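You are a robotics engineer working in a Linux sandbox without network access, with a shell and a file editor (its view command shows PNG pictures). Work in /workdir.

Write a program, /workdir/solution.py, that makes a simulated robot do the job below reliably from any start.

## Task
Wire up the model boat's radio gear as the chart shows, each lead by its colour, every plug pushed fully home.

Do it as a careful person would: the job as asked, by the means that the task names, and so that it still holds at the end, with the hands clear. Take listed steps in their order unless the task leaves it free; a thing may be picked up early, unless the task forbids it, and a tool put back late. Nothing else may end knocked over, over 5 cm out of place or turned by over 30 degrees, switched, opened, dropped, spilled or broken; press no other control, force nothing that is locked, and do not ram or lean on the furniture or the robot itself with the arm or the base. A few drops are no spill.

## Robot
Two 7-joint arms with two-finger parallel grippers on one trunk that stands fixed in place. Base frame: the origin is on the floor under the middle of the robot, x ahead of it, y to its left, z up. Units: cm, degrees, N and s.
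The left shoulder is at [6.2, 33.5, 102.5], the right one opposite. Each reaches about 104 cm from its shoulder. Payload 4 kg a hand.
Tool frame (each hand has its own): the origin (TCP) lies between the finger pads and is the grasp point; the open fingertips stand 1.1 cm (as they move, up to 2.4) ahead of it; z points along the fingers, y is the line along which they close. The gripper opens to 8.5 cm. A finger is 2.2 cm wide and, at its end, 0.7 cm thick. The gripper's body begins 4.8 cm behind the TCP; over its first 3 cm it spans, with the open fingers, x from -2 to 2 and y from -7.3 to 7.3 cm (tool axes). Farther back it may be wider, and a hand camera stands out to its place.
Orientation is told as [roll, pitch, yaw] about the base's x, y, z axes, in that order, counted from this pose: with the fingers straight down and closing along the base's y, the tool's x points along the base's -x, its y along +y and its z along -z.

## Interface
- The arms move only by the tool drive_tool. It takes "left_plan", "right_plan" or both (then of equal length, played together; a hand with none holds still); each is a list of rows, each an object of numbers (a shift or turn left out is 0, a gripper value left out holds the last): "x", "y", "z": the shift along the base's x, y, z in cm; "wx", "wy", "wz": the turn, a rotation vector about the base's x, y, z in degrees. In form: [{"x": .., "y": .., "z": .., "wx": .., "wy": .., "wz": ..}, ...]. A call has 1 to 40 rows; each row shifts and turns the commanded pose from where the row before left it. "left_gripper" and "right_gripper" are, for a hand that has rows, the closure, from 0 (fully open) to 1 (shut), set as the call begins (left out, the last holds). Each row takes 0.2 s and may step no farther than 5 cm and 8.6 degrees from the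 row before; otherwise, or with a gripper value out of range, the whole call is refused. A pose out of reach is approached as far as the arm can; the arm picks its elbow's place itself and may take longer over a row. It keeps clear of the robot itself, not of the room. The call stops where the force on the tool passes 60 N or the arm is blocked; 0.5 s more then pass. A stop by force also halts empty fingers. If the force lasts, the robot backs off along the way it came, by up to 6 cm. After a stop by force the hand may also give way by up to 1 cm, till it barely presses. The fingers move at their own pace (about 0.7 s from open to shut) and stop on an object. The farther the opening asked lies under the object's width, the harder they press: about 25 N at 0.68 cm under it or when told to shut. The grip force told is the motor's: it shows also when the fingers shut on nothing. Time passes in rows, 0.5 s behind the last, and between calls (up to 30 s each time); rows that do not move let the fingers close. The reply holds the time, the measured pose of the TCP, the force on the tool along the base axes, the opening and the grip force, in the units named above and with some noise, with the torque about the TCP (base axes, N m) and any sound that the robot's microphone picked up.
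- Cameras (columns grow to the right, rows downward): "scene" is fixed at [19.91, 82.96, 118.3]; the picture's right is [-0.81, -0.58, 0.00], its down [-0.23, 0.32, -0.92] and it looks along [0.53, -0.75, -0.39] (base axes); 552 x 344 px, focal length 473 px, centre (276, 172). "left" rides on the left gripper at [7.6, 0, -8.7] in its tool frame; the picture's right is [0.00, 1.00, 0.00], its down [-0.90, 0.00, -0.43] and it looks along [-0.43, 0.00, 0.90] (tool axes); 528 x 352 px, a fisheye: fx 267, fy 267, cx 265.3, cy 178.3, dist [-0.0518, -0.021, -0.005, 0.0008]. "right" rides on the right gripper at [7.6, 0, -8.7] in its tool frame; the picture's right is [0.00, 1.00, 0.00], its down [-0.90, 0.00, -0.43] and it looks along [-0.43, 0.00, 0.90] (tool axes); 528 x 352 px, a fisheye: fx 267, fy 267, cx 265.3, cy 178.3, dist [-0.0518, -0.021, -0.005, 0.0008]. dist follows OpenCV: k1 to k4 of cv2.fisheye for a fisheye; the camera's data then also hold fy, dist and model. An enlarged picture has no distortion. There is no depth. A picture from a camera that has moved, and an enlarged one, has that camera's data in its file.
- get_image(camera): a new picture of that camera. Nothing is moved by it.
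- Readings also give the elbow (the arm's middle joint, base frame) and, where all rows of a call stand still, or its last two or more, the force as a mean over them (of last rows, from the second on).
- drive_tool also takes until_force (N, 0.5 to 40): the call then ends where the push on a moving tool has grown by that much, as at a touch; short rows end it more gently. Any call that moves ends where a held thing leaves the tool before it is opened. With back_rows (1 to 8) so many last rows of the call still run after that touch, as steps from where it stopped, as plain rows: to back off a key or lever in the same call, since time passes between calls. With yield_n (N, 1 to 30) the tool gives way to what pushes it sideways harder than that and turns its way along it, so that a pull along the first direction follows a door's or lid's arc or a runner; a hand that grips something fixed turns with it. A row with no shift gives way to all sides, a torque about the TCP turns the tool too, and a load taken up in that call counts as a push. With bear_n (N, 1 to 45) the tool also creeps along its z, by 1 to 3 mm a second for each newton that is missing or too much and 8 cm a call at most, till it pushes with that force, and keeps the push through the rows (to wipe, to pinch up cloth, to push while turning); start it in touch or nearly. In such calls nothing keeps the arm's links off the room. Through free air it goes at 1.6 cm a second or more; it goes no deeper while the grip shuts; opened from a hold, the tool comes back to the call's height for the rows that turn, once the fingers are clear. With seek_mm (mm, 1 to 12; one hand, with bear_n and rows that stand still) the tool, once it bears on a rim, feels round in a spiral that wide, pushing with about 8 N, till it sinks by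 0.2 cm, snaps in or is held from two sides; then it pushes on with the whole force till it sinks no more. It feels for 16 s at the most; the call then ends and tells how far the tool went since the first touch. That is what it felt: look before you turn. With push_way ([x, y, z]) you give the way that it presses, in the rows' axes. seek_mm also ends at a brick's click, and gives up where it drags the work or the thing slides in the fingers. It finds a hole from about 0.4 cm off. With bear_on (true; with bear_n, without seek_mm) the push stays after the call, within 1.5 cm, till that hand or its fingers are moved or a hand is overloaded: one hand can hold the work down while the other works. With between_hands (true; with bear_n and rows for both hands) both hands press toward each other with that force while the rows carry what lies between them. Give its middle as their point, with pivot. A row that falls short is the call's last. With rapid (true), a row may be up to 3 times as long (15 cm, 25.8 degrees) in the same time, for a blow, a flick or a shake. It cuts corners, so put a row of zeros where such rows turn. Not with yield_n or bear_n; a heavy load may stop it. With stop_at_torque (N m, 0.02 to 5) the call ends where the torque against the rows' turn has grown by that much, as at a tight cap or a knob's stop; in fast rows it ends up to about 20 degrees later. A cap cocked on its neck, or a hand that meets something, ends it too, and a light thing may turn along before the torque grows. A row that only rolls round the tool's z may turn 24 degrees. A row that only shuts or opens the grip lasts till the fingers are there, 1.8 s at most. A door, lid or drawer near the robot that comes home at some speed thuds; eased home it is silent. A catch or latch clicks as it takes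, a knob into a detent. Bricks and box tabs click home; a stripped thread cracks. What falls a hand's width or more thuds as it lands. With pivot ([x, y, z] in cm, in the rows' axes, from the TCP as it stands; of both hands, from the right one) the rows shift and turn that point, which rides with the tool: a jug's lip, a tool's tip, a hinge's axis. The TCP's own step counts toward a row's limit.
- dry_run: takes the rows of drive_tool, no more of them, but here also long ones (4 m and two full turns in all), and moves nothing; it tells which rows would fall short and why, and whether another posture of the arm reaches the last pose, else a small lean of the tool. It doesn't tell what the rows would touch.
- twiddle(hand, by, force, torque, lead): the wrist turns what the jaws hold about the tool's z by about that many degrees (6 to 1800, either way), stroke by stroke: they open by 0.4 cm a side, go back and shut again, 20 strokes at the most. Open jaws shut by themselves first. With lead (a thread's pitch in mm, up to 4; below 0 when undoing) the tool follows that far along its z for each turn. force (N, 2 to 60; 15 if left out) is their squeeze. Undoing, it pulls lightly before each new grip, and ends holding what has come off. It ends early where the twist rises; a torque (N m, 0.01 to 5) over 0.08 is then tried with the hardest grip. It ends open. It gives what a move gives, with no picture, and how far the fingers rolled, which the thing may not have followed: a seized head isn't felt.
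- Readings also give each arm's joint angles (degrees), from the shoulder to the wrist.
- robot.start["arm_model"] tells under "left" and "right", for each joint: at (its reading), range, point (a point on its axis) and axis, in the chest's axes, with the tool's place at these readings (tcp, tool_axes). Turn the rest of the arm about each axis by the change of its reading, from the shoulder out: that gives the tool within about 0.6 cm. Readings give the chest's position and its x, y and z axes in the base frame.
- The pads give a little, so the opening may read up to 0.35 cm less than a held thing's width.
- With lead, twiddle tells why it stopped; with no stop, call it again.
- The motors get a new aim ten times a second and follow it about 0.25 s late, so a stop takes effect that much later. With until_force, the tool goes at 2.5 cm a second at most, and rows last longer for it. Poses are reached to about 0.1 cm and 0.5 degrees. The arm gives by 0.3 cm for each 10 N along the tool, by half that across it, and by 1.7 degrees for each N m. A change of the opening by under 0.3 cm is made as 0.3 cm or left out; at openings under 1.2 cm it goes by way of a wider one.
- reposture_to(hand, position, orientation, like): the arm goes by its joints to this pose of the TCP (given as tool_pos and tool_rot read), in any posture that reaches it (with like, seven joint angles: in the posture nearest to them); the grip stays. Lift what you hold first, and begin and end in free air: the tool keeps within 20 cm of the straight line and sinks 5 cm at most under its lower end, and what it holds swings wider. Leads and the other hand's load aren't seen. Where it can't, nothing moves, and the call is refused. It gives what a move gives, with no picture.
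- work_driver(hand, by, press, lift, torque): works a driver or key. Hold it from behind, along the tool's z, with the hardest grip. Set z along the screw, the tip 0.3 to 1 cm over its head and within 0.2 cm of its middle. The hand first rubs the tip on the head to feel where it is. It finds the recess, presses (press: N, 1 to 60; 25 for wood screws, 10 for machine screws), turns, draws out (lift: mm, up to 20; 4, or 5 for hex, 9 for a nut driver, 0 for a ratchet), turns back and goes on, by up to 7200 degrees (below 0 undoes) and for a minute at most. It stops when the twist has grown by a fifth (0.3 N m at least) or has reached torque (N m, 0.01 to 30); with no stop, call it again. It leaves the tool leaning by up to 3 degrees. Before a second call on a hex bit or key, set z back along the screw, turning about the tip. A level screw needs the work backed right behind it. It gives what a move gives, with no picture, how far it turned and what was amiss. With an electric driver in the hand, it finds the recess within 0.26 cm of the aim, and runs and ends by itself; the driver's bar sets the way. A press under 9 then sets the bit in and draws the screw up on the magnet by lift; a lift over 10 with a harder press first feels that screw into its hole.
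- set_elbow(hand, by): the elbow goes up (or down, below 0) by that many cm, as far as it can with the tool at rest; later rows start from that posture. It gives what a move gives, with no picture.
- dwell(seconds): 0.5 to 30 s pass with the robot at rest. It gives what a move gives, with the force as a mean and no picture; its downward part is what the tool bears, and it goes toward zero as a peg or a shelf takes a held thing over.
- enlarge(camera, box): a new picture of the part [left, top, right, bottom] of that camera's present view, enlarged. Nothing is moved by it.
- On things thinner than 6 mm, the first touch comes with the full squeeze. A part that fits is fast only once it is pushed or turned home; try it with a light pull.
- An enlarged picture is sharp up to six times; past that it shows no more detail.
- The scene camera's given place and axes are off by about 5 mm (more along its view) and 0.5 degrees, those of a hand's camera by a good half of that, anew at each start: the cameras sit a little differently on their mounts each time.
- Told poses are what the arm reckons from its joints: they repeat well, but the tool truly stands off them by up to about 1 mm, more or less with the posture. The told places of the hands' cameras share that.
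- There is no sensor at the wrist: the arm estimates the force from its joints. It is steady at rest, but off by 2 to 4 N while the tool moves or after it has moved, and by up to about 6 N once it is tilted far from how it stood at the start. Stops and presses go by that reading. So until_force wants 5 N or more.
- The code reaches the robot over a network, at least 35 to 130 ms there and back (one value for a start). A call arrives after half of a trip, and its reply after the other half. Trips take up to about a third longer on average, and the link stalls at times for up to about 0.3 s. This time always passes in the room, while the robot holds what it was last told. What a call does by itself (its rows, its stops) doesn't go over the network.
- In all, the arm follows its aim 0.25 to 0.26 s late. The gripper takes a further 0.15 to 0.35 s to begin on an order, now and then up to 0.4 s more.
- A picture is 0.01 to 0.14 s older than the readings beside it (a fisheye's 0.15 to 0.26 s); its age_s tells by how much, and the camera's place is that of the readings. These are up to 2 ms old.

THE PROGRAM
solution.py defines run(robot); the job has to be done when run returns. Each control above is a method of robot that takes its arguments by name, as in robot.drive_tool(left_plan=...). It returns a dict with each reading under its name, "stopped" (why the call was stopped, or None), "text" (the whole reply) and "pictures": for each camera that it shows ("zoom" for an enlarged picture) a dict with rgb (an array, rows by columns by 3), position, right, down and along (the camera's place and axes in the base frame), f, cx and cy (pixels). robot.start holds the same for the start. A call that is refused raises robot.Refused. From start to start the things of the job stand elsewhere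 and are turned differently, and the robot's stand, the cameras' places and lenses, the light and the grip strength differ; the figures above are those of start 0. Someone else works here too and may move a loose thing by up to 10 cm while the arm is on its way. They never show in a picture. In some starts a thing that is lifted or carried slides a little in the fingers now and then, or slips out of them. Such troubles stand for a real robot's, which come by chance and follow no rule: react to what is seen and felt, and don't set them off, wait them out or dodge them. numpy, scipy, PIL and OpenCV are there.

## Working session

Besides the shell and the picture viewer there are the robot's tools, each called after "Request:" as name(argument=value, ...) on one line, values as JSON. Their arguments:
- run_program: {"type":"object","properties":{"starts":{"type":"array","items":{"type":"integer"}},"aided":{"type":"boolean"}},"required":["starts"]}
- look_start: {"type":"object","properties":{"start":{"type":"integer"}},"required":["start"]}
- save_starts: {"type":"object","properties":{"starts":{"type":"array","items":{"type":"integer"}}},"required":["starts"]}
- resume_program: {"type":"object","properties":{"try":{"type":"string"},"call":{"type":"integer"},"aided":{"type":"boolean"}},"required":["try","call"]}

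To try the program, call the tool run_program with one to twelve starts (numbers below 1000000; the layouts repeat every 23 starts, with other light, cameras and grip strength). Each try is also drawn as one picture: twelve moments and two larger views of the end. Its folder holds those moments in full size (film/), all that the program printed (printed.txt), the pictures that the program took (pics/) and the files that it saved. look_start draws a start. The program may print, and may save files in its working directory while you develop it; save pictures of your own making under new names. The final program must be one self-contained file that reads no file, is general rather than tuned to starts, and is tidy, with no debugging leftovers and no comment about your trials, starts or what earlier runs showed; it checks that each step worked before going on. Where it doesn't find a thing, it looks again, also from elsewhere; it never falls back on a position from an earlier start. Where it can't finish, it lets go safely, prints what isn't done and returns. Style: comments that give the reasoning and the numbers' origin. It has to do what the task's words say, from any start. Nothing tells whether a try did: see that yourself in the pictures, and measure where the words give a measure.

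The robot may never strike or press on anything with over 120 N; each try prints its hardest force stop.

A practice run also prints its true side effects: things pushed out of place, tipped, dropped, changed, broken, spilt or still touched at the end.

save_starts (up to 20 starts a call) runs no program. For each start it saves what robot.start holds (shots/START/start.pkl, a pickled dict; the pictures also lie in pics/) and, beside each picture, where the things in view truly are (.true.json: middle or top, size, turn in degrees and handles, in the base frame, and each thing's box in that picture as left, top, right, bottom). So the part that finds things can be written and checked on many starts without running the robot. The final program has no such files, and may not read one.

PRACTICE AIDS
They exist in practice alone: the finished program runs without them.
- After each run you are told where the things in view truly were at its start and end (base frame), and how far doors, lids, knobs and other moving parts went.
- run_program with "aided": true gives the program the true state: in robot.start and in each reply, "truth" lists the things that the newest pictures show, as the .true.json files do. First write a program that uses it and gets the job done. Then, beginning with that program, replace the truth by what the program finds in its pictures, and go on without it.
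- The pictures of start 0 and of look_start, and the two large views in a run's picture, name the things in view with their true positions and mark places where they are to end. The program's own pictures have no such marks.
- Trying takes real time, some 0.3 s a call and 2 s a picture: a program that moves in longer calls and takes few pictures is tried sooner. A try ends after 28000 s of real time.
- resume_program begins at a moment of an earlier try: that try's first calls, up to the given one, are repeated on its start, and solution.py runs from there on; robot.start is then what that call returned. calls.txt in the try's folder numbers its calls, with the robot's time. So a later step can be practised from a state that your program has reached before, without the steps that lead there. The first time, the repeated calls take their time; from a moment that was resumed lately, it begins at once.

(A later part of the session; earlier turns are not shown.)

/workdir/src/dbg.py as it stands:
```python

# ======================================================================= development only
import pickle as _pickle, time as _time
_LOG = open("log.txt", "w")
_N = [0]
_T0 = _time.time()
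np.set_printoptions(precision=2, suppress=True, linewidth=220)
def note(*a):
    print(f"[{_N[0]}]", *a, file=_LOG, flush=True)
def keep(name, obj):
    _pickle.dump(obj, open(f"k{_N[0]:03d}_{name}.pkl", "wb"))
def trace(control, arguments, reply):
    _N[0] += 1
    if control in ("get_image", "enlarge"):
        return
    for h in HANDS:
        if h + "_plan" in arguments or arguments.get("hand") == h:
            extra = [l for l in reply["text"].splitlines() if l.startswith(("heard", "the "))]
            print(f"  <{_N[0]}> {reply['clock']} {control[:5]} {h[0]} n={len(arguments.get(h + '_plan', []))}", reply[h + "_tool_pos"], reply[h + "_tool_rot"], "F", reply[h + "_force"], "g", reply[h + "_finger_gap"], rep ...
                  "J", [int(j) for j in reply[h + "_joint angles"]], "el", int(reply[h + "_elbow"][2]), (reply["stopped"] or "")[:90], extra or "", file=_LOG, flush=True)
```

Request:
run_program(starts=[1,13,19,21])

```text
start 1: the program ran to its end; ended at 29 s after 28 calls; force stops 0; side effects: none; picture: runs/010_start1/film.png
truly, at the start (base frame, cm): red lead middle [86.1, 18.4, 74.2]; red plug middle [79.5, 20.8, 74.6], turned -118.0 degrees; red plug middle [76.9, 15.9, 74.6], turned -118.0 degrees; orange lead middle [82.5, 40.0, 74.2]; orange plug middle [73.3, 38.0, 74.6], turned -61.0 degrees; orange plug middle [76.0, 33.2, 74.6], turned -61.0 degrees; blue lead middle [81.5, 7.2, 74.2]; blue plug middle [73.0, 11.1, 74.6], turned -98.0 degrees; blue plug middle [72.2, 5.7, 74.6], turned -98.0 degrees; yellow lead middle [88.0, -17.6, 74.2]; yellow plug middle [82.0, -13.2, 74.6], turned -115.0 degrees; yellow plug middle [79.6, -18.2, 74.6], turned -115.0 degrees; green lead middle [81.4, -29.1, 74.2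]; green plug middle [72.3, -32.0, 74.6], turned -55.0 degrees; green plug middle [75.4, -36.6, 74.6], turned -55.0 degrees; white lead middle [86.9, -2.9, 74.2]
truly, at the end (base frame, cm): red lead middle [86.1, 18.4, 74.2]; red plug middle [79.5, 20.8, 74.6], turned -118.0 degrees; red plug middle [76.9, 15.9, 74.6], turned -118.0 degrees; orange lead middle [82.5, 40.0, 74.2]; orange plug middle [73.3, 38.0, 74.6], turned -61.0 degrees; orange plug middle [76.0, 33.2, 74.6], turned -61.0 degrees; blue lead middle [81.5, 7.2, 74.2]; blue plug middle [73.0, 11.1, 74.6], turned -98.0 degrees; blue plug middle [72.2, 5.7, 74.6], turned -98.0 degrees; yellow lead middle [88.0, -17.6, 74.2]; yellow plug middle [82.0, -13.2, 74.6], turned -115.0 degrees; yellow plug middle [79.6, -18.2, 74.6], turned -115.0 degrees; green lead middle [81.4, -29.1, 74.2]; green plug middle [72.3, -32.0, 74.6], turned -55.0 degrees; green plug middle [75.4, -36.6, 74.6], turned -55.0 degrees; white lead middle [86.9, -2.9, 74.2]

start 13: the program ran to its end; ended at 32 s after 28 calls; force stops 0; side effects: none; picture: runs/010_start13/film.png
truly, at the start (base frame, cm): red lead middle [81.9, 22.7, 74.2]; red plug middle [72.6, 21.9, 74.6], turned -68.0 degrees; red plug middle [74.7, 16.8, 74.6], turned -68.0 degrees; orange lead middle [87.4, 31.0, 74.2]; orange plug middle [81.9, 38.5, 74.6], turned -126.0 degrees; orange plug middle [78.6, 34.1, 74.6], turned -126.0 degrees; blue lead middle [81.0, 6.6, 74.2]; blue plug middle [72.5, 10.5, 74.6], turned -98.0 degrees; blue plug middle [71.8, 5.0, 74.6], turned -98.0 degrees; yellow lead middle [83.8, -24.8, 74.2]; yellow plug middle [78.2, -17.0, 74.6], turned -128.0 degrees; yellow plug middle [74.8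, -21.4, 74.6], turned -128.0 degrees; green lead middle [77.9, -40.2, 74.2]; green plug middle [71.5, -33.1, 74.6], turned -121.0 degrees; green plug middle [68.6, -37.9, 74.6], turned -121.0 degrees; white lead middle [83.1, -14.1, 74.2]
truly, at the end (base frame, cm): red lead middle [81.9, 22.7, 74.2]; red plug middle [72.6, 21.9, 74.6], turned -68.0 degrees; red plug middle [74.7, 16.8, 74.6], turned -68.0 degrees; orange lead middle [87.4, 31.0, 74.2]; orange plug middle [81.9, 38.5, 74.6], turned -126.0 degrees; orange plug middle [78.6, 34.1, 74.6], turned -126.0 degrees; blue lead middle [81.0, 6.6, 74.2]; blue plug middle [72.5, 10.5, 74.6], turned -98.0 degrees; blue plug middle [71.8, 5.0, 74.6], turned -98.0 degrees; yellow lead middle [83.8, -24.8, 74.2]; yellow plug middle [78.2, -17.0, 74.6], turned -128.0 degrees; yellow plug middle [74.8, -21.4, 74.6], turned -128.0 degrees; green lead middle [77.9, -40.2, 74.2]; green plug middle [71.5, -33.1, 74.6], turned -121.0 degrees; green plug middle [68.6, -37.9, 74.6], turned -121.0 degrees; white lead middle [83.1, -14.1, 74.2]

start 19: the program ran to its end; ended at 32 s after 28 calls; force stops 0; side effects: none; picture: runs/010_start19/film.png
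truly, at the start (base frame, cm): red lead middle [81.9, 22.7, 74.4]; red plug middle [72.6, 22.4, 74.6], turned -71.0 degrees; red plug middle [74.2, 17.2, 74.6], turned -73.0 degrees; orange lead middle [80.5, 27.3, 74.2]; orange plug middle [75.4, 34.9, 74.6], turned -127.0 degrees; orange plug middle [71.6, 30.8, 74.6], turned -128.0 degrees; blue lead middle [82.3, 5.2, 74.2]; blue plug middle [74.8, 10.8, 74.6], turned -109.0 degrees; blue plug middle [72.9, 5.6, 74.6], turned -110.0 degrees; yellow lead middle [84.1, -20.3, 74.2]; yellow plug middle [76.1, -15.0, 74.6], turned -107.0 degrees; yellow plug middle [74.5, -20.3, 74.6], turned -107.0 degrees; green lead middle [92.9, -28.0, 74.2]; green plug middle [83.5, -26.1, 74.6], turned -60.0 degrees; green plug middle [86.3, -30.9, 74.6], turned -60.0 degrees; white lead middle [85.3, -3.7, 74.2]
truly, at the end (base frame, cm): red lead middle [81.9, 22.7, 74.4]; red plug middle [72.6, 22.4, 74.6], turned -71.0 degrees; red plug middle [74.2, 17.2, 74.6], turned -73.0 degrees; orange lead middle [80.5, 27.3, 74.2]; orange plug middle [75.4, 34.9, 74.6], turned -127.0 degrees; orange plug middle [71.6, 30.8, 74.6], turned -128.0 degrees; blue lead middle [82.3, 5.2, 74.2]; blue plug middle [74.8, 10.8, 74.6], turned -109.0 degrees; blue plug middle [72.9, 5.6, 74.6], turned -110.0 degrees; yellow lead middle [84.1, -20.3, 74.2]; yellow plug middle [76.1, -15.0, 74.6], turned -107.0 degrees; yellow plug middle [74.5, -20.3, 74.6], turned -107.0 degrees; green lead middle [92.9, -28.0, 74.2]; green plug middle [83.5, -26.1, 74.6], turned -60.0 degrees; green plug middle [86.3, -30.9, 74.6], turned -60.0 degrees; white lead middle [85.3, -3.7, 74.2]

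start 21: the program ran to its end; ended at 29 s after 28 calls; force stops 0; side effects: none; picture: runs/010_start21/film.png
truly, at the start (base frame, cm): red lead middle [81.5, 32.7, 74.2]; red plug middle [72.2, 32.3, 74.6], turned -70.0 degrees; red plug middle [74.0, 27.0, 74.6], turned -71.0 degrees; orange lead middle [85.4, 38.9, 74.3]; orange plug middle [77.3, 43.6, 74.6], turned -103.0 degrees; orange plug middle [76.1, 38.2, 74.7], turned -104.0 degrees; blue lead middle [81.6, 20.0, 74.2]; blue plug middle [72.3, 20.8, 74.6], turned -78.0 degrees; blue plug middle [73.4, 15.4, 74.6], turned -78.0 degrees; yellow lead middle [86.5, -15.6, 74.2]; yellow plug middle [78.6, -10.3, 74.6], turned -108.0 degrees; yellow plug middle [76.9, -15.5, 74.6], turned -106.0 degrees; green lead middle [87.4, -22.6, 74.4]; green plug middle [77.8, -22.6, 74.6], turned -74.0 degrees; green plug middle [79.4, -27.9, 74.6], turned -73.0 degrees; white lead middle [83.9, 8.7, 74.2]
truly, at the end (base frame, cm): red lead middle [81.5, 32.7, 74.2]; red plug middle [72.2, 32.3, 74.6], turned -70.0 degrees; red plug middle [74.0, 27.0, 74.6], turned -71.0 degrees; orange lead middle [85.4, 38.9, 74.3]; orange plug middle [77.3, 43.6, 74.6], turned -103.0 degrees; orange plug middle [76.1, 38.2, 74.7], turned -104.0 degrees; blue lead middle [81.6, 20.0, 74.2]; blue plug middle [72.3, 20.8, 74.6], turned -78.0 degrees; blue plug middle [73.4, 15.4, 74.6], turned -78.0 degrees; yellow lead middle [86.5, -15.6, 74.2]; yellow plug middle [78.6, -10.3, 74.6], turned -108.0 degrees; yellow plug middle [76.9, -15.5, 74.6], turned -106.0 degrees; green lead middle [87.4, -22.6, 74.4]; green plug middle [77.8, -22.6, 74.6], turned -74.0 degrees; green plug middle [79.4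, -27.9, 74.6], turned -73.0 degrees; white lead middle [83.9, 8.7, 74.2]
```

```bash
cd /workdir; grep -h '^\[' runs/010_*/log.txt; cat runs/010_start1/log.txt | cut -c1-200 | grep '<'
```

```text
[3] board [60.89  0.93 73.19  0.23] {'left': np.float64(-179.99999999999997), 'right': np.float64(180.10000000000002)}
[28] calib [60.73  0.94 74.11  0.03  0.17 -0.26  0.08 -0.15 -0.16  0.04 -0.14  0.32 -0.44 -0.12  0.13  0.09] 73 72 0.068
[28] {'left': 8, 'right': 8} 4.286713361740112
[3] board [61.1   0.9  74.14 -0.06] {'left': np.float64(-180.00000000000006), 'right': np.float64(-180.0)}
[28] calib [60.77  0.86 74.09 -0.16 -0.05 -0.13 -0.06  0.06 -0.11  0.26 -0.15 -0.04  0.42 -0.01  0.03  0.1 ] 40 40 0.056
[28] {'left': 5, 'right': 8} 4.691276788711548
[3] board [60.4   1.02 72.98  0.45] {'left': np.float64(179.8998254669862), 'right': np.float64(180.0)}
[28] calib [60.73  1.01 74.07  0.17 -0.26  0.14 -0.08 -0.08 -0.11 -0.32  0.01  0.06  0.04  0.    0.   -0.2 ] 41 40 0.034
[28] {'left': 5, 'right': 8} 4.561288595199585
[3] board [61.75  5.87 73.36 -0.13] {'left': np.float64(179.9), 'right': np.float64(180.0)}
[28] calib [60.87  5.95 74.11 -0.03  0.13 -0.1  -0.65  0.08 -0.05 -0.17  0.19  0.08 -0.04  0.23 -0.07 -0.16] 76 76 0.052
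[28] {'left': 8, 'right': 8} 4.80698823928833
  <1> 1.9 drive l n=7 [51.95, 26.05, 101.93] [0.0, 0.0, 0.0] F [-0.7, -0.2, -0.2] g 8.53 0.1 J [144, -44, 96, 84, 44, 89, 134] el 132  
  <1> 1.9 drive r n=7 [51.95, -25.98, 101.94] [0.0, 0.0, 0.1] F [-0.6, 0.6, 0.8] g 8.53 0.0 J [-17, 28, -41, 81, 18, 76, 155] el 139  
  <4> 4.4 drive l n=6 [56.84, 24.49, 92.92] [0.0, 0.1, 5.1] F [-0.4, -0.6, 0.2] g 8.53 0.0 J [151, -53, 106, 83, 51, 81, 127] el 128  
  <4> 4.4 drive r n=6 [57.04, -22.69, 92.91] [-0.1, 0.1, -5.1] F [-0.3, 0.1, -0.3] g 8.53 0.0 J [-8, 39, -36, 80, 23, 68, 145] el 135  
  <7> 7.2 drive l n=11 [59.09, 19.34, 92.85] [0.0, 0.0, 65.1] F [-0.1, 0.1, 0.6] g 8.53 0.1 J [163, -49, 120, 76, 42, 77, 72] el 130  
  <7> 7.2 drive r n=11 [59.34, -17.43, 92.97] [0.0, -0.2, -64.8] F [0.2, 0.7, -2.0] g 8.53 0.1 J [5, 40, -20, 72, 14, 69, 88] el 134  
  <10> 10.1 drive l n=11 [61.51, 20.0, 93.25] [0.1, 9.8, 125.0] F [-0.4, -0.8, 0.6] g 8.53 0.0 J [160, -43, 130, 79, 29, 62, 24] el 133  
  <10> 10.1 drive r n=11 [61.62, -18.08, 93.31] [0.1, 10.0, -125.1] F [-1.1, 1.1, 0.5] g 8.53 0.0 J [5, 36, -9, 77, -1, 58, 42] el 136  
  <13> 14.4 drive l n=18 [62.27, 22.96, 93.14] [0.0, 5.0, -125.0] F [-0.4, -0.9, 0.5] g 8.53 0.0 J [168, -45, 136, 72, 36, 73, -88] el 132  
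  <13> 14.4 drive r n=18 [62.47, -21.35, 93.12] [-0.2, 5.0, 125.1] F [-0.1, 1.6, -0.8] g 8.53 0.0 J [26, 40, 23, 70, -11, 68, -59] el 134  
  <16> 17.1 drive l n=10 [64.85, 27.02, 92.87] [-0.1, 0.0, -180.0] F [-0.2, -1.3, 0.2] g 8.53 0.1 J [160, -53, 122, 64, 43, 82, -30] el 127  
  <16> 17.1 drive r n=10 [65.02, -25.02, 92.88] [0.2, 0.1, 179.8] F [-0.2, 1.1, 0.3] g 8.53 0.0 J [11, 44, 7, 62, -5, 73, -4] el 132  
  <19> 20.4 drive l n=9 [52.49, 24.92, 91.11] [0.0, 45.0, -180.0] F [0.2, -1.5, 2.6] g 8.53 0.1 J [151, -30, 122, 139, 124, 43, -131] el 139  
  <19> 20.4 drive r n=9 [52.66, -23.07, 91.1] [0.1, 45.0, -179.8] F [0.5, 1.6, 0.9] g 8.53 0.1 J [52, 23, 39, 138, 0, -19, -20] el 141  
  <22> 22.0 drive l n=5 [51.67, 24.48, 90.34] [-0.1, 49.2, 179.9] F [-1.2, -1.4, 2.1] g 8.53 0.0 J [156, -35, 124, 144, 133, 55, -141] el 137  
  <22> 22.0 drive r n=5 [51.27, -22.37, 89.97] [0.0, 51.6, -179.9] F [1.5, 2.7, -0.7] g 8.53 0.1 J [33, 26, 8, 145, -26, -41, 0] el 140  
  <25> 26.6 drive l n=8 [51.58, 18.23, 90.36] [0.1, 49.5, -179.8] F [0.3, -2.2, 1.5] g 8.53 0.1 J [168, -39, 120, 140, 121, 64, -139] el 135  
  <25> 26.6 drive r n=8 [51.58, -26.8, 90.08] [0.2, 50.9, -179.9] F [1.2, 1.2, -1.7] g 8.53 0.0 J [-32, 63, -85, 144, -55, -88, 60] el 121  
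  <27> 29.2 drive l n=9 [51.48, 24.88, 90.54] [0.1, 49.2, -180.0] F [-0.6, -1.7, 0.4] g 8.53 0.0 J [175, -24, 155, 144, 149, 41, -160] el 140  
  <27> 29.2 drive r n=9 [51.5, -16.95, 90.14] [0.1, 50.8, -179.9] F [1.4, 0.6, -0.4] g 8.53 0.2 J [-12, 63, -82, 137, -61, -95, 52] el 121  
```

```bash
cd /workdir && ls && cat build.sh && cat src/a_head.py && cat src/b_view.py
```

```text
__pycache__
build.sh
cam0.py
e1.py
e2.py
e3.py
e4.py
e5.py
lib0.py
m1.py
m2.py
m3.py
m4.py
mm.py
mont.py
pics
pk.py
runs
shots
solution.py
src
start0
tr.py
truth.py
v
#!/bin/bash
# build.sh tailfile : development build
cd /workdir; cat src/[a-z]_*.py 2>/dev/null >/dev/null
cat $(ls src/[a-s]_*.py) src/dbg.py $1 > solution.py; python3 -m py_compile solution.py
"""Wire the model boat's radio gear: six leads, twelve plugs, twelve upright sockets.

The plugs lie flat and the sockets face up.  A hand therefore takes a plug from
above, with its camera on the cord's side, and swings forward by a right angle: the
pin then points down and the camera sees pin and socket between the fingers.

Units: cm, degrees, N.  Places are in the base frame unless said otherwise.
"""
import cv2
import numpy as np
from scipy.optimize import least_squares
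from scipy.spatial.transform import Rotation

# ---------------------------------------------------------------- the gear

# The wiring chart, row by row.
CHART = {
    "red": ("BATTERY OUT", "FUSE IN"),
    "orange": ("FUSE OUT", "CONTROLLER POWER"),
    "blue": ("CONTROLLER MOTOR", "MOTOR IN"),
    "yellow": ("RECEIVER SPEED", "CONTROLLER SIGNAL"),
    "green": ("RECEIVER RUDDER", "SERVO IN"),
    "white": ("RECEIVER LIGHT", "MAST LIGHT IN"),
}
POWER_LEADS = ("red", "orange", "blue")  # thick, short pins; the others have thin, long ones

# The board's own frame has its origin on the table under MOTOR IN, y along the row of
# sockets toward the battery and x toward the back.  Its measures are triangulated from
# close pictures.  Sockets: y, height.
SOCKETS = {
    "BATTERY OUT": (34.35, 4.3), "FUSE IN": (26.9, 3.8), "FUSE OUT": (22.5, 3.8),
    "CONTROLLER POWER": (16.2, 3.8), "CONTROLLER MOTOR": (11.8, 3.8),
    "CONTROLLER SIGNAL": (7.4, 3.8), "MOTOR IN": (0.0, 4.3), "RECEIVER SPEED": (-7.5, 3.5),
    "RECEIVER RUDDER": (-11.9, 3.5), "RECEIVER LIGHT": (-16.3, 3.5),
    "SERVO IN": (-23.6, 4.1), "MAST LIGHT IN": (-32.1, 3.8),
}
LEAD_OF = {socket: colour for colour, pair in CHART.items() for socket in pair}
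# Modules: middle y, half width, height, hue (None for the black and the grey one).
MODULES = [(34.35, 3.2, 4.3, 221), (24.7, 4.3, 3.8, 2), (11.8, 6.5, 3.8, None), (0.0, 3.2, 4.3, None),
           (-11.9, 6.5, 3.5, 150), (-23.6, 3.2, 4.1, 275), (-32.1, 3.2, 3.8, 22)]
MODULE_X = (-2.8, 3.6)
HOLE_RADIUS = {True: 0.325, False: 0.235}  # to the bright ring; power, signal

# ---------------------------------------------------------------- the hand

HANDS = ("left", "right")
SIDE = {"left": 1, "right": -1}
UP = np.array([0.0, 0.0, 1.0])
CAMERA_AT = np.array([7.6, 0.0, -8.7])  # tool frame
CAMERA_ALONG = np.array([-0.43, 0.0, 0.903])
WRIST_TO_TCP = 31.0  # from the arm model
ARM_LENGTH = 72.8    # shoulder to wrist is 73.5 when stretched; keep a little bend


def unit(v):
    return v / np.linalg.norm(v, axis=-1, keepdims=True)


def wrap(angle):
    return (angle + 180.0) % 360.0 - 180.0


def heading(angle):
    """Level unit vector(s) at this angle from the x axis."""
    a = np.radians(angle)
    return np.stack([np.cos(a), np.sin(a), np.zeros_like(a)], -1)


def bearing(v):
    return np.degrees(np.arctan2(v[..., 1], v[..., 0]))


def ramp(x, low, high):
    return np.clip((x - low) / (high - low), 0.0, 1.0)


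def tool_axes(yaw, lean):
    """Tool axes (columns) with the jaws closing level.

    At lean 0 the fingers point down and the camera stands out toward `yaw`;
    at lean 90 the fingers point toward `yaw` and the camera is on top.
    """
    ahead, a = heading(yaw), np.radians(lean)
    x = np.cos(a) * ahead + np.sin(a) * UP
    z = np.sin(a) * ahead - np.cos(a) * UP
    return np.stack([x, np.cross(z, x), z], 1)


def closure(gap):
    """Gripper value for an opening: it reads 8.5 at 0, 0.77 at 0.9, and is linear between."""
    return float(np.interp(gap, [0.0, 0.77, 1.68, 4.27, 8.5], [1.0, 0.9, 0.8, 0.5, 0.0]))


class Setback(Exception):
    """A step did not work out; the job goes on from a fresh look."""


# ---------------------------------------------------------------- pictures

class View:
    """A picture and its camera.  `mount` corrects the told place: shift and turn in camera axes."""

    def __init__(self, picture, mount=np.zeros(6)):
        self.rgb = np.asarray(picture["rgb"])
        self.told_at = np.array(picture["position"], float)
        axes = np.array([picture["right"], picture["down"], picture["along"]], float).T
        self.told_axes = Rotation.from_matrix(axes).as_matrix()
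        self.focal = np.array([picture["f"], picture.get("fy", picture["f"])], float)
        self.middle = np.array([picture["cx"], picture["cy"]], float)
        self.fisheye = np.array(picture["dist"]) if picture.get("model") == "fisheye" else None
        self.maps = {}
        self.set_mount(mount)

    def set_mount(self, mount):
        self.at = self.told_at + self.told_axes @ mount[:3]
        self.axes = self.told_axes @ Rotation.from_rotvec(mount[3:], degrees=True).as_matrix()

    def project(self, points):
        q = (np.asarray(points, float) - self.at) @ self.axes
        if self.fisheye is None:
            return q[..., :2] / np.maximum(q[..., 2:], 1e-3) * self.focal + self.middle
        off = np.maximum(np.linalg.norm(q[..., :2], axis=-1, keepdims=True), 1e-9)
        angle = np.minimum(np.arctan2(off, q[..., 2:]), 1.4)
        bent = angle * np.polyval(np.r_[self.fisheye[::-1], 1.0], angle ** 2)
        return q[..., :2] / off * bent * self.focal + self.middle

    def sees(self, points, margin=3):
        pixel = self.project(points)
        return ((pixel > margin) & (pixel < np.array(self.rgb.shape[1::-1]) - margin)).all(-1)

    def sample(self, image, points):
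        """Values of `image` at a 2-D array of points in space (pixel centres lie at +0.5)."""
        pixel = (self.project(points) - 0.5).astype(np.float32)
        return cv2.remap(image, pixel, None, cv2.INTER_LINEAR, borderMode=cv2.BORDER_REPLICATE)

    def slide(self, point, height):
        """Move a point along its line of sight to this height."""
        way = point - self.at
        return self.at + way * (height - self.at[2]) / way[..., 2:]


def level_grid(middle, half, step):
    """Square grid of points round `middle`: first index along x, second along y."""
    d = np.arange(-round(half / step), round(half / step) + 1) * step
    return middle + np.stack(np.broadcast_arrays(d[:, None], d[None, :], 0.0), -1)


def find_hole(view, near, radius, within):
    """Middle of the socket nearest to the look of one, on the level of `near`; None if unsure.

    A socket is a dark disc in a thin bright ring.  That step from dark to bright survives
    shadow, the black module and most glare, so it is all that is asked for.
    """
    step = 0.02
    if not view.sees(near, 12):
        return None
    grid = level_grid(near, within + 0.5, step)
    grey = np.log(view.rgb.astype(np.float32).mean(2) + 12.0)
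    patch = cv2.GaussianBlur(view.sample(grey, grid), (0, 0), 1.0)
    rays = heading(np.arange(0.0, 360.0, 11.25))[:, :2]
    n, edge = len(patch), int(0.5 / step)

    def shifted(offset):
        i, j = np.rint(offset / step).astype(int) + edge
        return patch[i:i + n - 2 * edge, j:j + n - 2 * edge]

    rise = np.stack([shifted(r * (radius + 0.025)) - shifted(r * (radius - 0.07)) for r in rays])
    score = np.minimum(rise, 0.25).mean(0) + np.minimum(np.percentile(rise, 25, axis=0), 0.25)
    middle = np.array(np.unravel_index(score.argmax(), score.shape), float) + edge
    # Fit a circle to the steepest rise on each ray, twice, leaving out hidden parts.
    along = np.arange(radius - 0.14, radius + 0.1, 0.005) / step
    for _ in range(2):
        at = (middle + rays[:, None] * along[None, :, None]).astype(np.float32)
        slope = np.diff(cv2.remap(patch, at[..., 1], at[..., 0], cv2.INTER_CUBIC), axis=1)
        slope = cv2.GaussianBlur(slope, (9, 1), 2.0)
        found = (along[slope.argmax(1)] + along[1:][slope.argmax(1)]) / 2
        design, good = np.c_[rays, np.ones(len(rays))], slope.max(1) > 0.003
        for limit in (0.06, 0.035, 0.025):
            if good.sum() < 20:
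                return None
            fit = np.linalg.lstsq(design[good], found[good], rcond=None)[0]
            good = (np.abs(design @ fit - found) < limit / step) & (slope.max(1) > 0.003)
        middle += fit[:2]
    if good.sum() < 22 or abs(fit[2] * step - radius + 0.02) > 0.055:
        return None
    return grid[0, 0] + np.r_[middle * step, 0.0]


class Board:
    """Where the board stands: its origin and its turn about the vertical."""

    def __init__(self, pose):
        self.pose = np.array(pose, float)
        self.origin, self.yaw, self.table = self.pose[:3], self.pose[3], self.pose[2]
        self.axes = Rotation.from_euler("z", self.yaw, degrees=True).as_matrix()

    def to_base(self, points):
        return np.asarray(points, float) @ self.axes.T + self.origin

    def to_board(self, points):
        return (points - self.origin) @ self.axes

    def socket(self, name):
        return self.to_base([0.0, *SOCKETS[name]])


def find_board(views):
    """Rough pose of the board from the five coloured module tops; None if they are not seen."""
    tops = [(x, y + f * half, top, hue) for y, half, top, hue in MODULES if hue is not None
            for x in np.linspace(MODULE_X[0] + 0.4, MODULE_X[1] - 0.4, 4) for f in np.linspace(-0.9, 0.9, 4)]
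    tops = np.array(tops)
    colours = [cv2.cvtColor(v.rgb.astype(np.float32) / 255, cv2.COLOR_RGB2HSV) for v in views]

    def share_seen(poses):
        points = (poses[:, None, :3] + heading(poses[:, 3])[:, None] * tops[:, :1]
                  + heading(poses[:, 3] + 90)[:, None] * tops[:, 1:2] + UP * tops[:, 2:3])
        hits = []
        for view, hsv in zip(views, colours):
            pixel = (view.project(points) - 0.5).astype(np.float32)
            h, s, v = cv2.split(cv2.remap(hsv, pixel, None, cv2.INTER_NEAREST))
            hits.append((np.abs(wrap(h - tops[:, 3])) < 14) & (s > 0.5) & (v > 0.15))
        return np.mean(hits, (0, 2))

    def lattice(*axes):
        return np.stack(np.meshgrid(*axes), -1).reshape(-1, 4)

    # Anywhere before the robot, at the height of a table, about square to the robot.
    poses = lattice(np.arange(48, 76, 2.0), np.arange(-26, 27, 2.0), np.arange(68, 81, 3.0), np.arange(-12, 13, 4.0))
    for size in (1.0, 0.4, 0.2):
        best = poses[share_seen(poses).argmax()]
        d = np.arange(-3, 4) * size
        poses = best + lattice(d, d, d, d)
    share = share_seen(poses)
    return Board(poses[share > 0.97 * share.max()].mean(0)) if share.max() > 0.3 else None


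def calibrate(shots, board):
    """Fit the board's pose and both cameras' mounts to the sockets seen in (hand, view) pairs.

    The mounts are told to about 3 mm and 0.3 degrees only, which is more than a hole's radius.
    Returns the board, the mounts and, for each hand, the number of views that bear them out.
    """
    guess = np.r_[board.pose, np.zeros(12)]
    prior = np.r_[np.full(4, 2.0), np.tile([0.4, 0.4, 0.4, 0.4, 0.4, 0.4], 2)]

    def apply(x):
        for hand, view in shots:
            view.set_mount(x[4 + 6 * HANDS.index(hand):][:6])
        return Board(x[:4])

    def misses(x, seen):
        """How far each line of sight passes from its socket, in the picture's two directions."""
        placed = apply(x)
        return np.array([(v.project(placed.socket(name)) - pixel) / v.focal * depth
                         for _, v, name, pixel, depth in seen])

    x, seen = guess, []
    for within in (1.2, 0.5):
        board, seen = apply(x), []
        for hand, view in shots:
            for name in SOCKETS:
                hole = find_hole(view, board.socket(name), HOLE_RADIUS[LEAD_OF[name] in POWER_LEADS], within)
                if hole is not None:
                    seen.append((hand, view, name, view.project(hole), np.linalg.norm(hole - view.at)))
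        if len(seen) < 8:
            return board, dict.fromkeys(HANDS, np.zeros(6)), dict.fromkeys(HANDS, 0)
        # Told poses are good to about 1 mm, so that is the scale of an honest miss.
        x = least_squares(lambda x: np.r_[misses(x, seen).ravel() / 0.1, (x - guess) / prior], x, loss="soft_l1").x
    good = np.linalg.norm(misses(x, seen), axis=1) < 0.25
    note("calib", np.round(x, 2), len(seen), good.sum(), np.sqrt((misses(x, seen)[good] ** 2).mean()).round(3))  #DBG
    keep("calib", dict(x=x, seen=[(h, v.told_at, v.told_axes, v.focal, v.middle, n, p, d) for h, v, n, p, d in seen]))  #DBG
    counts = {h: len({id(s[1]) for s, ok in zip(seen, good) if ok and s[0] == h}) for h in HANDS}
    return apply(x), dict(zip(HANDS, x[4:].reshape(2, 6))), counts
```

```bash
cd /workdir && cat src/d_arms.py src/dbg.py src/t_cal.py; cat mm.py pk.py truth.py cam0.py; ls runs
```

```text
# ---------------------------------------------------------------- moving

class Arms:
    """The robot's controls, with the latest readings.

    A pose is (TCP, yaw, lean), see tool_axes.  Yaw is not wrapped: it counts from the posture
    in which the last joint is in the middle of its range, so a move never winds it past its end.
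    """

    def __init__(self, robot):
        self.robot = robot
        self.reading = dict(robot.start)
        self.mounts = dict.fromkeys(HANDS, np.zeros(6))
        self.heard = []
        self.shoulder, self.yaw = {}, {}
        chest, chest_axes = np.array(self.reading["chest position"]), np.array(self.reading["chest axes"])
        for hand in HANDS:
            model = robot.start["arm_model"][hand]
            self.shoulder[hand] = chest + np.array(model["point"][1]) @ chest_axes
            # With the fingers down the last joint's axis is upright, and it adds to the yaw.
            self.yaw[hand] = model["at"][6] * np.sign(model["axis"][6][2])
            self.yaw[hand] = self.pose(hand)[1]

    def call(self, control, **arguments):
        try:
            reply = getattr(self.robot, control)(**arguments)
        except self.robot.Refused as refusal:
            raise Setback(f"{control} was refused: {refusal}")
        self.reading.update(reply)
        self.heard += [line[6:].strip() for line in reply["text"].splitlines() if line.startswith("heard:")]
        for hand in HANDS:
            self.yaw[hand] = self.pose(hand)[1]
        trace(control, arguments, reply)  #DBG
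        return reply

    def tcp(self, hand):
        return np.array(self.reading[hand + "_tool_pos"], float)

    def axes(self, hand):
        turn = Rotation.from_euler("xyz", self.reading[hand + "_tool_rot"], degrees=True)
        return turn.as_matrix() @ np.diag([-1.0, 1.0, -1.0])

    def gap(self, hand):
        return self.reading[hand + "_finger_gap"]

    def pose(self, hand):
        axes = self.axes(hand)
        yaw = self.yaw[hand] + wrap(bearing(axes[:, 1]) + 90 - self.yaw[hand])
        return self.tcp(hand), yaw, np.degrees(np.arctan2(axes[:, 2] @ heading(yaw), -axes[2, 2]))

    def rows(self, hand, poses, step, point):
        """Rows through these poses, on which `point` (tool frame) goes along straight lines."""
        rows = []
        last, at, axes = self.pose(hand), self.tcp(hand), self.axes(hand)
        for pose in poses:
            ends = [np.r_[p[0] + tool_axes(*p[1:]) @ point, p[1:]] for p in (last, pose)]
            span = ends[1] - ends[0]
            count = int(max(1, np.ceil(np.linalg.norm(span[:3]) / step), np.ceil(np.linalg.norm(span[3:]) / 7.0)))
            for k in range(1, count + 1):
                now = ends[0] + span * k / count
                next_axes = tool_axes(*now[3:])
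                next_at = now[:3] - next_axes @ point
                turn = Rotation.from_matrix(next_axes @ axes.T).as_rotvec(degrees=True)
                rows.append(np.r_[next_at - at, turn])
                at, axes = next_at, next_axes
            last = pose
        # The first row also takes up any roll that the hand has; split it if that makes it too long.
        if np.linalg.norm(rows[0][3:]) > 8.5:
            parts = int(np.ceil(np.linalg.norm(rows[0][3:]) / 8.0))
            rows[:1] = [rows[0] / parts] * parts
        return [dict(zip(("x", "y", "z", "wx", "wy", "wz"), map(float, row))) for row in rows]

    def move(self, paths, gap=None, step=3.5, point=np.zeros(3), **options):
        """Drive the hands along their paths ({hand: poses}); returns why it stopped, or None.

        Two still rows at the end let the hand come to rest, since a picture is up to 0.26 s old.
        """
        plans = {hand: self.rows(hand, poses, step, point) for hand, poses in paths.items()}
        length = max(map(len, plans.values())) + 2
        for first in range(0, length, 40):
            arguments = {hand + "_plan": (rows + [{}] * length)[first:min(first + 40, length)]
                         for hand, rows in plans.items()}
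            if gap is not None:
                arguments.update({hand + "_gripper": closure(gap) for hand in plans})
            stopped = self.call("drive_tool", **arguments, **options)["stopped"]
            if stopped:
                return stopped
        return None

    def go(self, hand, *poses, **options):
        """Move one hand through free air, and see that it arrived."""
        stopped = self.move({hand: poses}, **options)
        at, yaw, lean = self.pose(hand)
        if stopped or np.linalg.norm(at - poses[-1][0]) > 0.8 or np.hypot(yaw - poses[-1][1], lean - poses[-1][2]) > 4:
            raise Setback(f"the {hand} hand did not get there ({stopped or 'out of reach'})")

    def grip(self, hand, gap):
        self.call("drive_tool", **{hand + "_plan": [{}], hand + "_gripper": closure(gap)})

    def picture(self, camera, box=None):
        reply = self.call("get_image", camera=camera) if box is None else self.call("enlarge", camera=camera, box=box)
        return View(reply["pictures"][camera if box is None else "zoom"], self.mounts.get(camera, np.zeros(6)))


def looking_at(target, distance, yaw, lean):
    """The pose from which a hand's camera has `target` in the middle of its picture."""
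    return target - tool_axes(yaw, lean) @ (CAMERA_AT + distance * CAMERA_ALONG), yaw, lean


# ======================================================================= development only
import pickle as _pickle, time as _time
_LOG = open("log.txt", "w")
_N = [0]
_T0 = _time.time()
np.set_printoptions(precision=2, suppress=True, linewidth=220)
def note(*a):
    print(f"[{_N[0]}]", *a, file=_LOG, flush=True)
def keep(name, obj):
    _pickle.dump(obj, open(f"k{_N[0]:03d}_{name}.pkl", "wb"))
def trace(control, arguments, reply):
    _N[0] += 1
    if control in ("get_image", "enlarge"):
        return
    for h in HANDS:
        if h + "_plan" in arguments or arguments.get("hand") == h:
            extra = [l for l in reply["text"].splitlines() if l.startswith(("heard", "the "))]
            print(f"  <{_N[0]}> {reply['clock']} {control[:5]} {h[0]} n={len(arguments.get(h + '_plan', []))}", reply[h + "_tool_pos"], reply[h + "_tool_rot"], "F", reply[h + "_force"], "g", reply[h + "_finger_gap"], reply[h + "_finger_force"],
                  "J", [int(j) for j in reply[h + "_joint angles"]], "el", int(reply[h + "_elbow"][2]), (reply["stopped"] or "")[:90], extra or "", file=_LOG, flush=True)
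def run(robot):
    arms = Arms(robot)
    arms.move({h: [(np.array([52.0, 26.0 * SIDE[h], 102.0]), arms.yaw[h], 0.0)] for h in HANDS}, gap=8.5)
    board = find_board([View(robot.start["pictures"]["scene"])] + [arms.picture(h) for h in HANDS])
    note("board", board.pose, arms.yaw)
    shots = []
    turn = {h: np.sign(arms.yaw[h]) for h in HANDS}
    for yaw, lean, y in ((175, 0, 24), (115, 0, 22), (55, 10, 20), (-55, 5, 20), (0, 0, 26), (0, 45, 24), (0, 65, 22)):
        arms.move({h: [looking_at(board.to_base([0, y * SIDE[h], 4]), 27, yaw * turn[h], lean)] for h in HANDS})
        shots += [(h, arms.picture(h, [140, 30, 390, 280])) for h in HANDS]
    for y in (5, -5):
        h = "left" if y > 0 else "right"
        o = "right" if y > 0 else "left"
        arms.move({h: [looking_at(board.to_base([0, y, 4]), 27, 0, 50)], o: [looking_at(board.to_base([0, -8 * y, 4]), 27, 0, 50)]})
        shots += [(h, arms.picture(h, [140, 30, 390, 280]))]
    t = _time.time()
    board, mounts, counts = calibrate(shots, board)
    note(counts, _time.time() - t)
import sys,cv2,numpy as np,glob
# montage: mm.py out cols height files...
out,cols,H=sys.argv[1],int(sys.argv[2]),int(sys.argv[3])
ims=[]
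for f in sys.argv[4:]:
    im=cv2.imread(f); s=H/im.shape[0]
    im=cv2.resize(im,None,fx=s,fy=s,interpolation=cv2.INTER_CUBIC if s>1 else cv2.INTER_AREA)
    cv2.putText(im,f.split('/')[-1][:-4],(3,14),0,0.5,(0,255,255),1)
    ims.append(im)
rows=[np.hstack(ims[i:i+cols]) for i in range(0,len(ims),cols)]
W=max(r.shape[1] for r in rows)
cv2.imwrite(out,np.vstack([np.pad(r,((0,0),(0,W-r.shape[1]),(0,0))) for r in rows]))
import sys,pickle,cv2,numpy as np
out,cols,H=sys.argv[1],int(sys.argv[2]),int(sys.argv[3])
ims=[]
for f in sys.argv[4:]:
    im=pickle.load(open(f,'rb'))['rgb'][:,:,::-1].copy(); s=H/im.shape[0]
    im=cv2.resize(im,None,fx=s,fy=s,interpolation=cv2.INTER_CUBIC if s>1 else cv2.INTER_AREA)
    cv2.putText(im,f.split('/')[-1][:-4],(3,14),0,0.5,(0,255,255),1)
    ims.append(im)
rows=[np.hstack(ims[i:i+cols]) for i in range(0,len(ims),cols)]
W=max(r.shape[1] for r in rows)
cv2.imwrite(out,np.vstack([np.pad(r,((0,0),(0,W-r.shape[1]),(0,0))) for r in rows]))
import json,numpy as np
def plugs(i):
    seen={}
    for c in ['scene','left','right']:
        for t in json.load(open(f'shots/{i%23}/pics/000_{c}.true.json'))['things']:
            if 'plug' in t['name']: seen[(t['name'],tuple(t['centre']))]=t
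    out=[]
    for (n,c),t in seen.items():
        p=np.radians(t['yaw']-90); u=np.array([np.cos(p),np.sin(p),0])
        out.append((n.split()[0],np.array([c[0],c[1],74.65])-u*(0.1 if t['size'][2]<4.8 else 0.3),u))
    return out
import numpy as np, cv2, pickle
class Cam:
    def __init__(s,p):
        s.rgb=p['rgb']; s.o=np.array(p['position'],float)
        M=np.array([p['right'],p['down'],p['along']],float).T
        u,_,vt=np.linalg.svd(M); s.R=u@vt
        s.f=p['f']; s.fy=p.get('fy',p['f']); s.c=np.array([p['cx'],p['cy']]); s.k=np.array(p['dist']) if p.get('model')=='fisheye' else None
    def proj(s,P):
        q=(np.asarray(P,float)-s.o)@s.R
        if s.k is None: return q[...,:2]/q[...,2:]*[s.f,s.fy]+s.c
        r=np.linalg.norm(q[...,:2],axis=-1,keepdims=True); th=np.arctan2(r,q[...,2:]); t2=th*th
        td=th*(1+t2*(s.k[0]+t2*(s.k[1]+t2*(s.k[2]+t2*s.k[3]))))
        return q[...,:2]/np.maximum(r,1e-9)*td*[s.f,s.fy]+s.c
    def ray(s,uv):
        m=(np.asarray(uv,float)-s.c)/[s.f,s.fy]
        if s.k is None: d=np.concatenate([m,np.ones(m.shape[:-1]+(1,))],-1)
        else:
            td=np.linalg.norm(m,axis=-1,keepdims=True); th=td.copy()
            for _ in range(20):
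                t2=th*th; th=td/(1+t2*(s.k[0]+t2*(s.k[1]+t2*(s.k[2]+t2*s.k[3]))))
            d=np.concatenate([m/np.maximum(td,1e-9)*np.sin(th),np.cos(th)],-1)
        d=d@s.R.T
        return d/np.linalg.norm(d,axis=-1,keepdims=True)
    def onz(s,uv,z):
        d=s.ray(uv); return s.o+d*((z-s.o[2])/d[...,2:])
    def ortho(s,x0,x1,y0,y1,z,res):
        # rows: x descending; cols: y descending (as the robot sees it)
        xs=np.arange(x1,x0,-res); ys=np.arange(y1,y0,-res)
        X,Y=np.meshgrid(xs,ys,indexing='ij')
        uv=s.proj(np.dstack([X,Y,np.full_like(X,z)])).astype(np.float32)
        return cv2.remap(s.rgb,uv[...,0]-.5,uv[...,1]-.5,cv2.INTER_LINEAR)
def tri(obs):
    A=np.zeros((3,3)); b=np.zeros(3)
    for c,uv in obs:
        d=c.ray(uv); M=np.eye(3)-np.outer(d,d); A+=M; b+=M@c.o
    P=np.linalg.solve(A,b)
    return P,[np.round(np.linalg.norm(np.cross(P-c.o,c.ray(uv))),3) for c,uv in obs]
def ld(f): return Cam(pickle.load(open(f,'rb')))
003_start0
004_start0
005_start0
006_start0
007_start0
008_start0
008_start1
008_start10
008_start11
008_start2
008_start3
008_start4
008_start5
008_start6
008_start7
008_start8
008_start9
009_start0
010_start1
010_start13
010_start19
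010_start21
```

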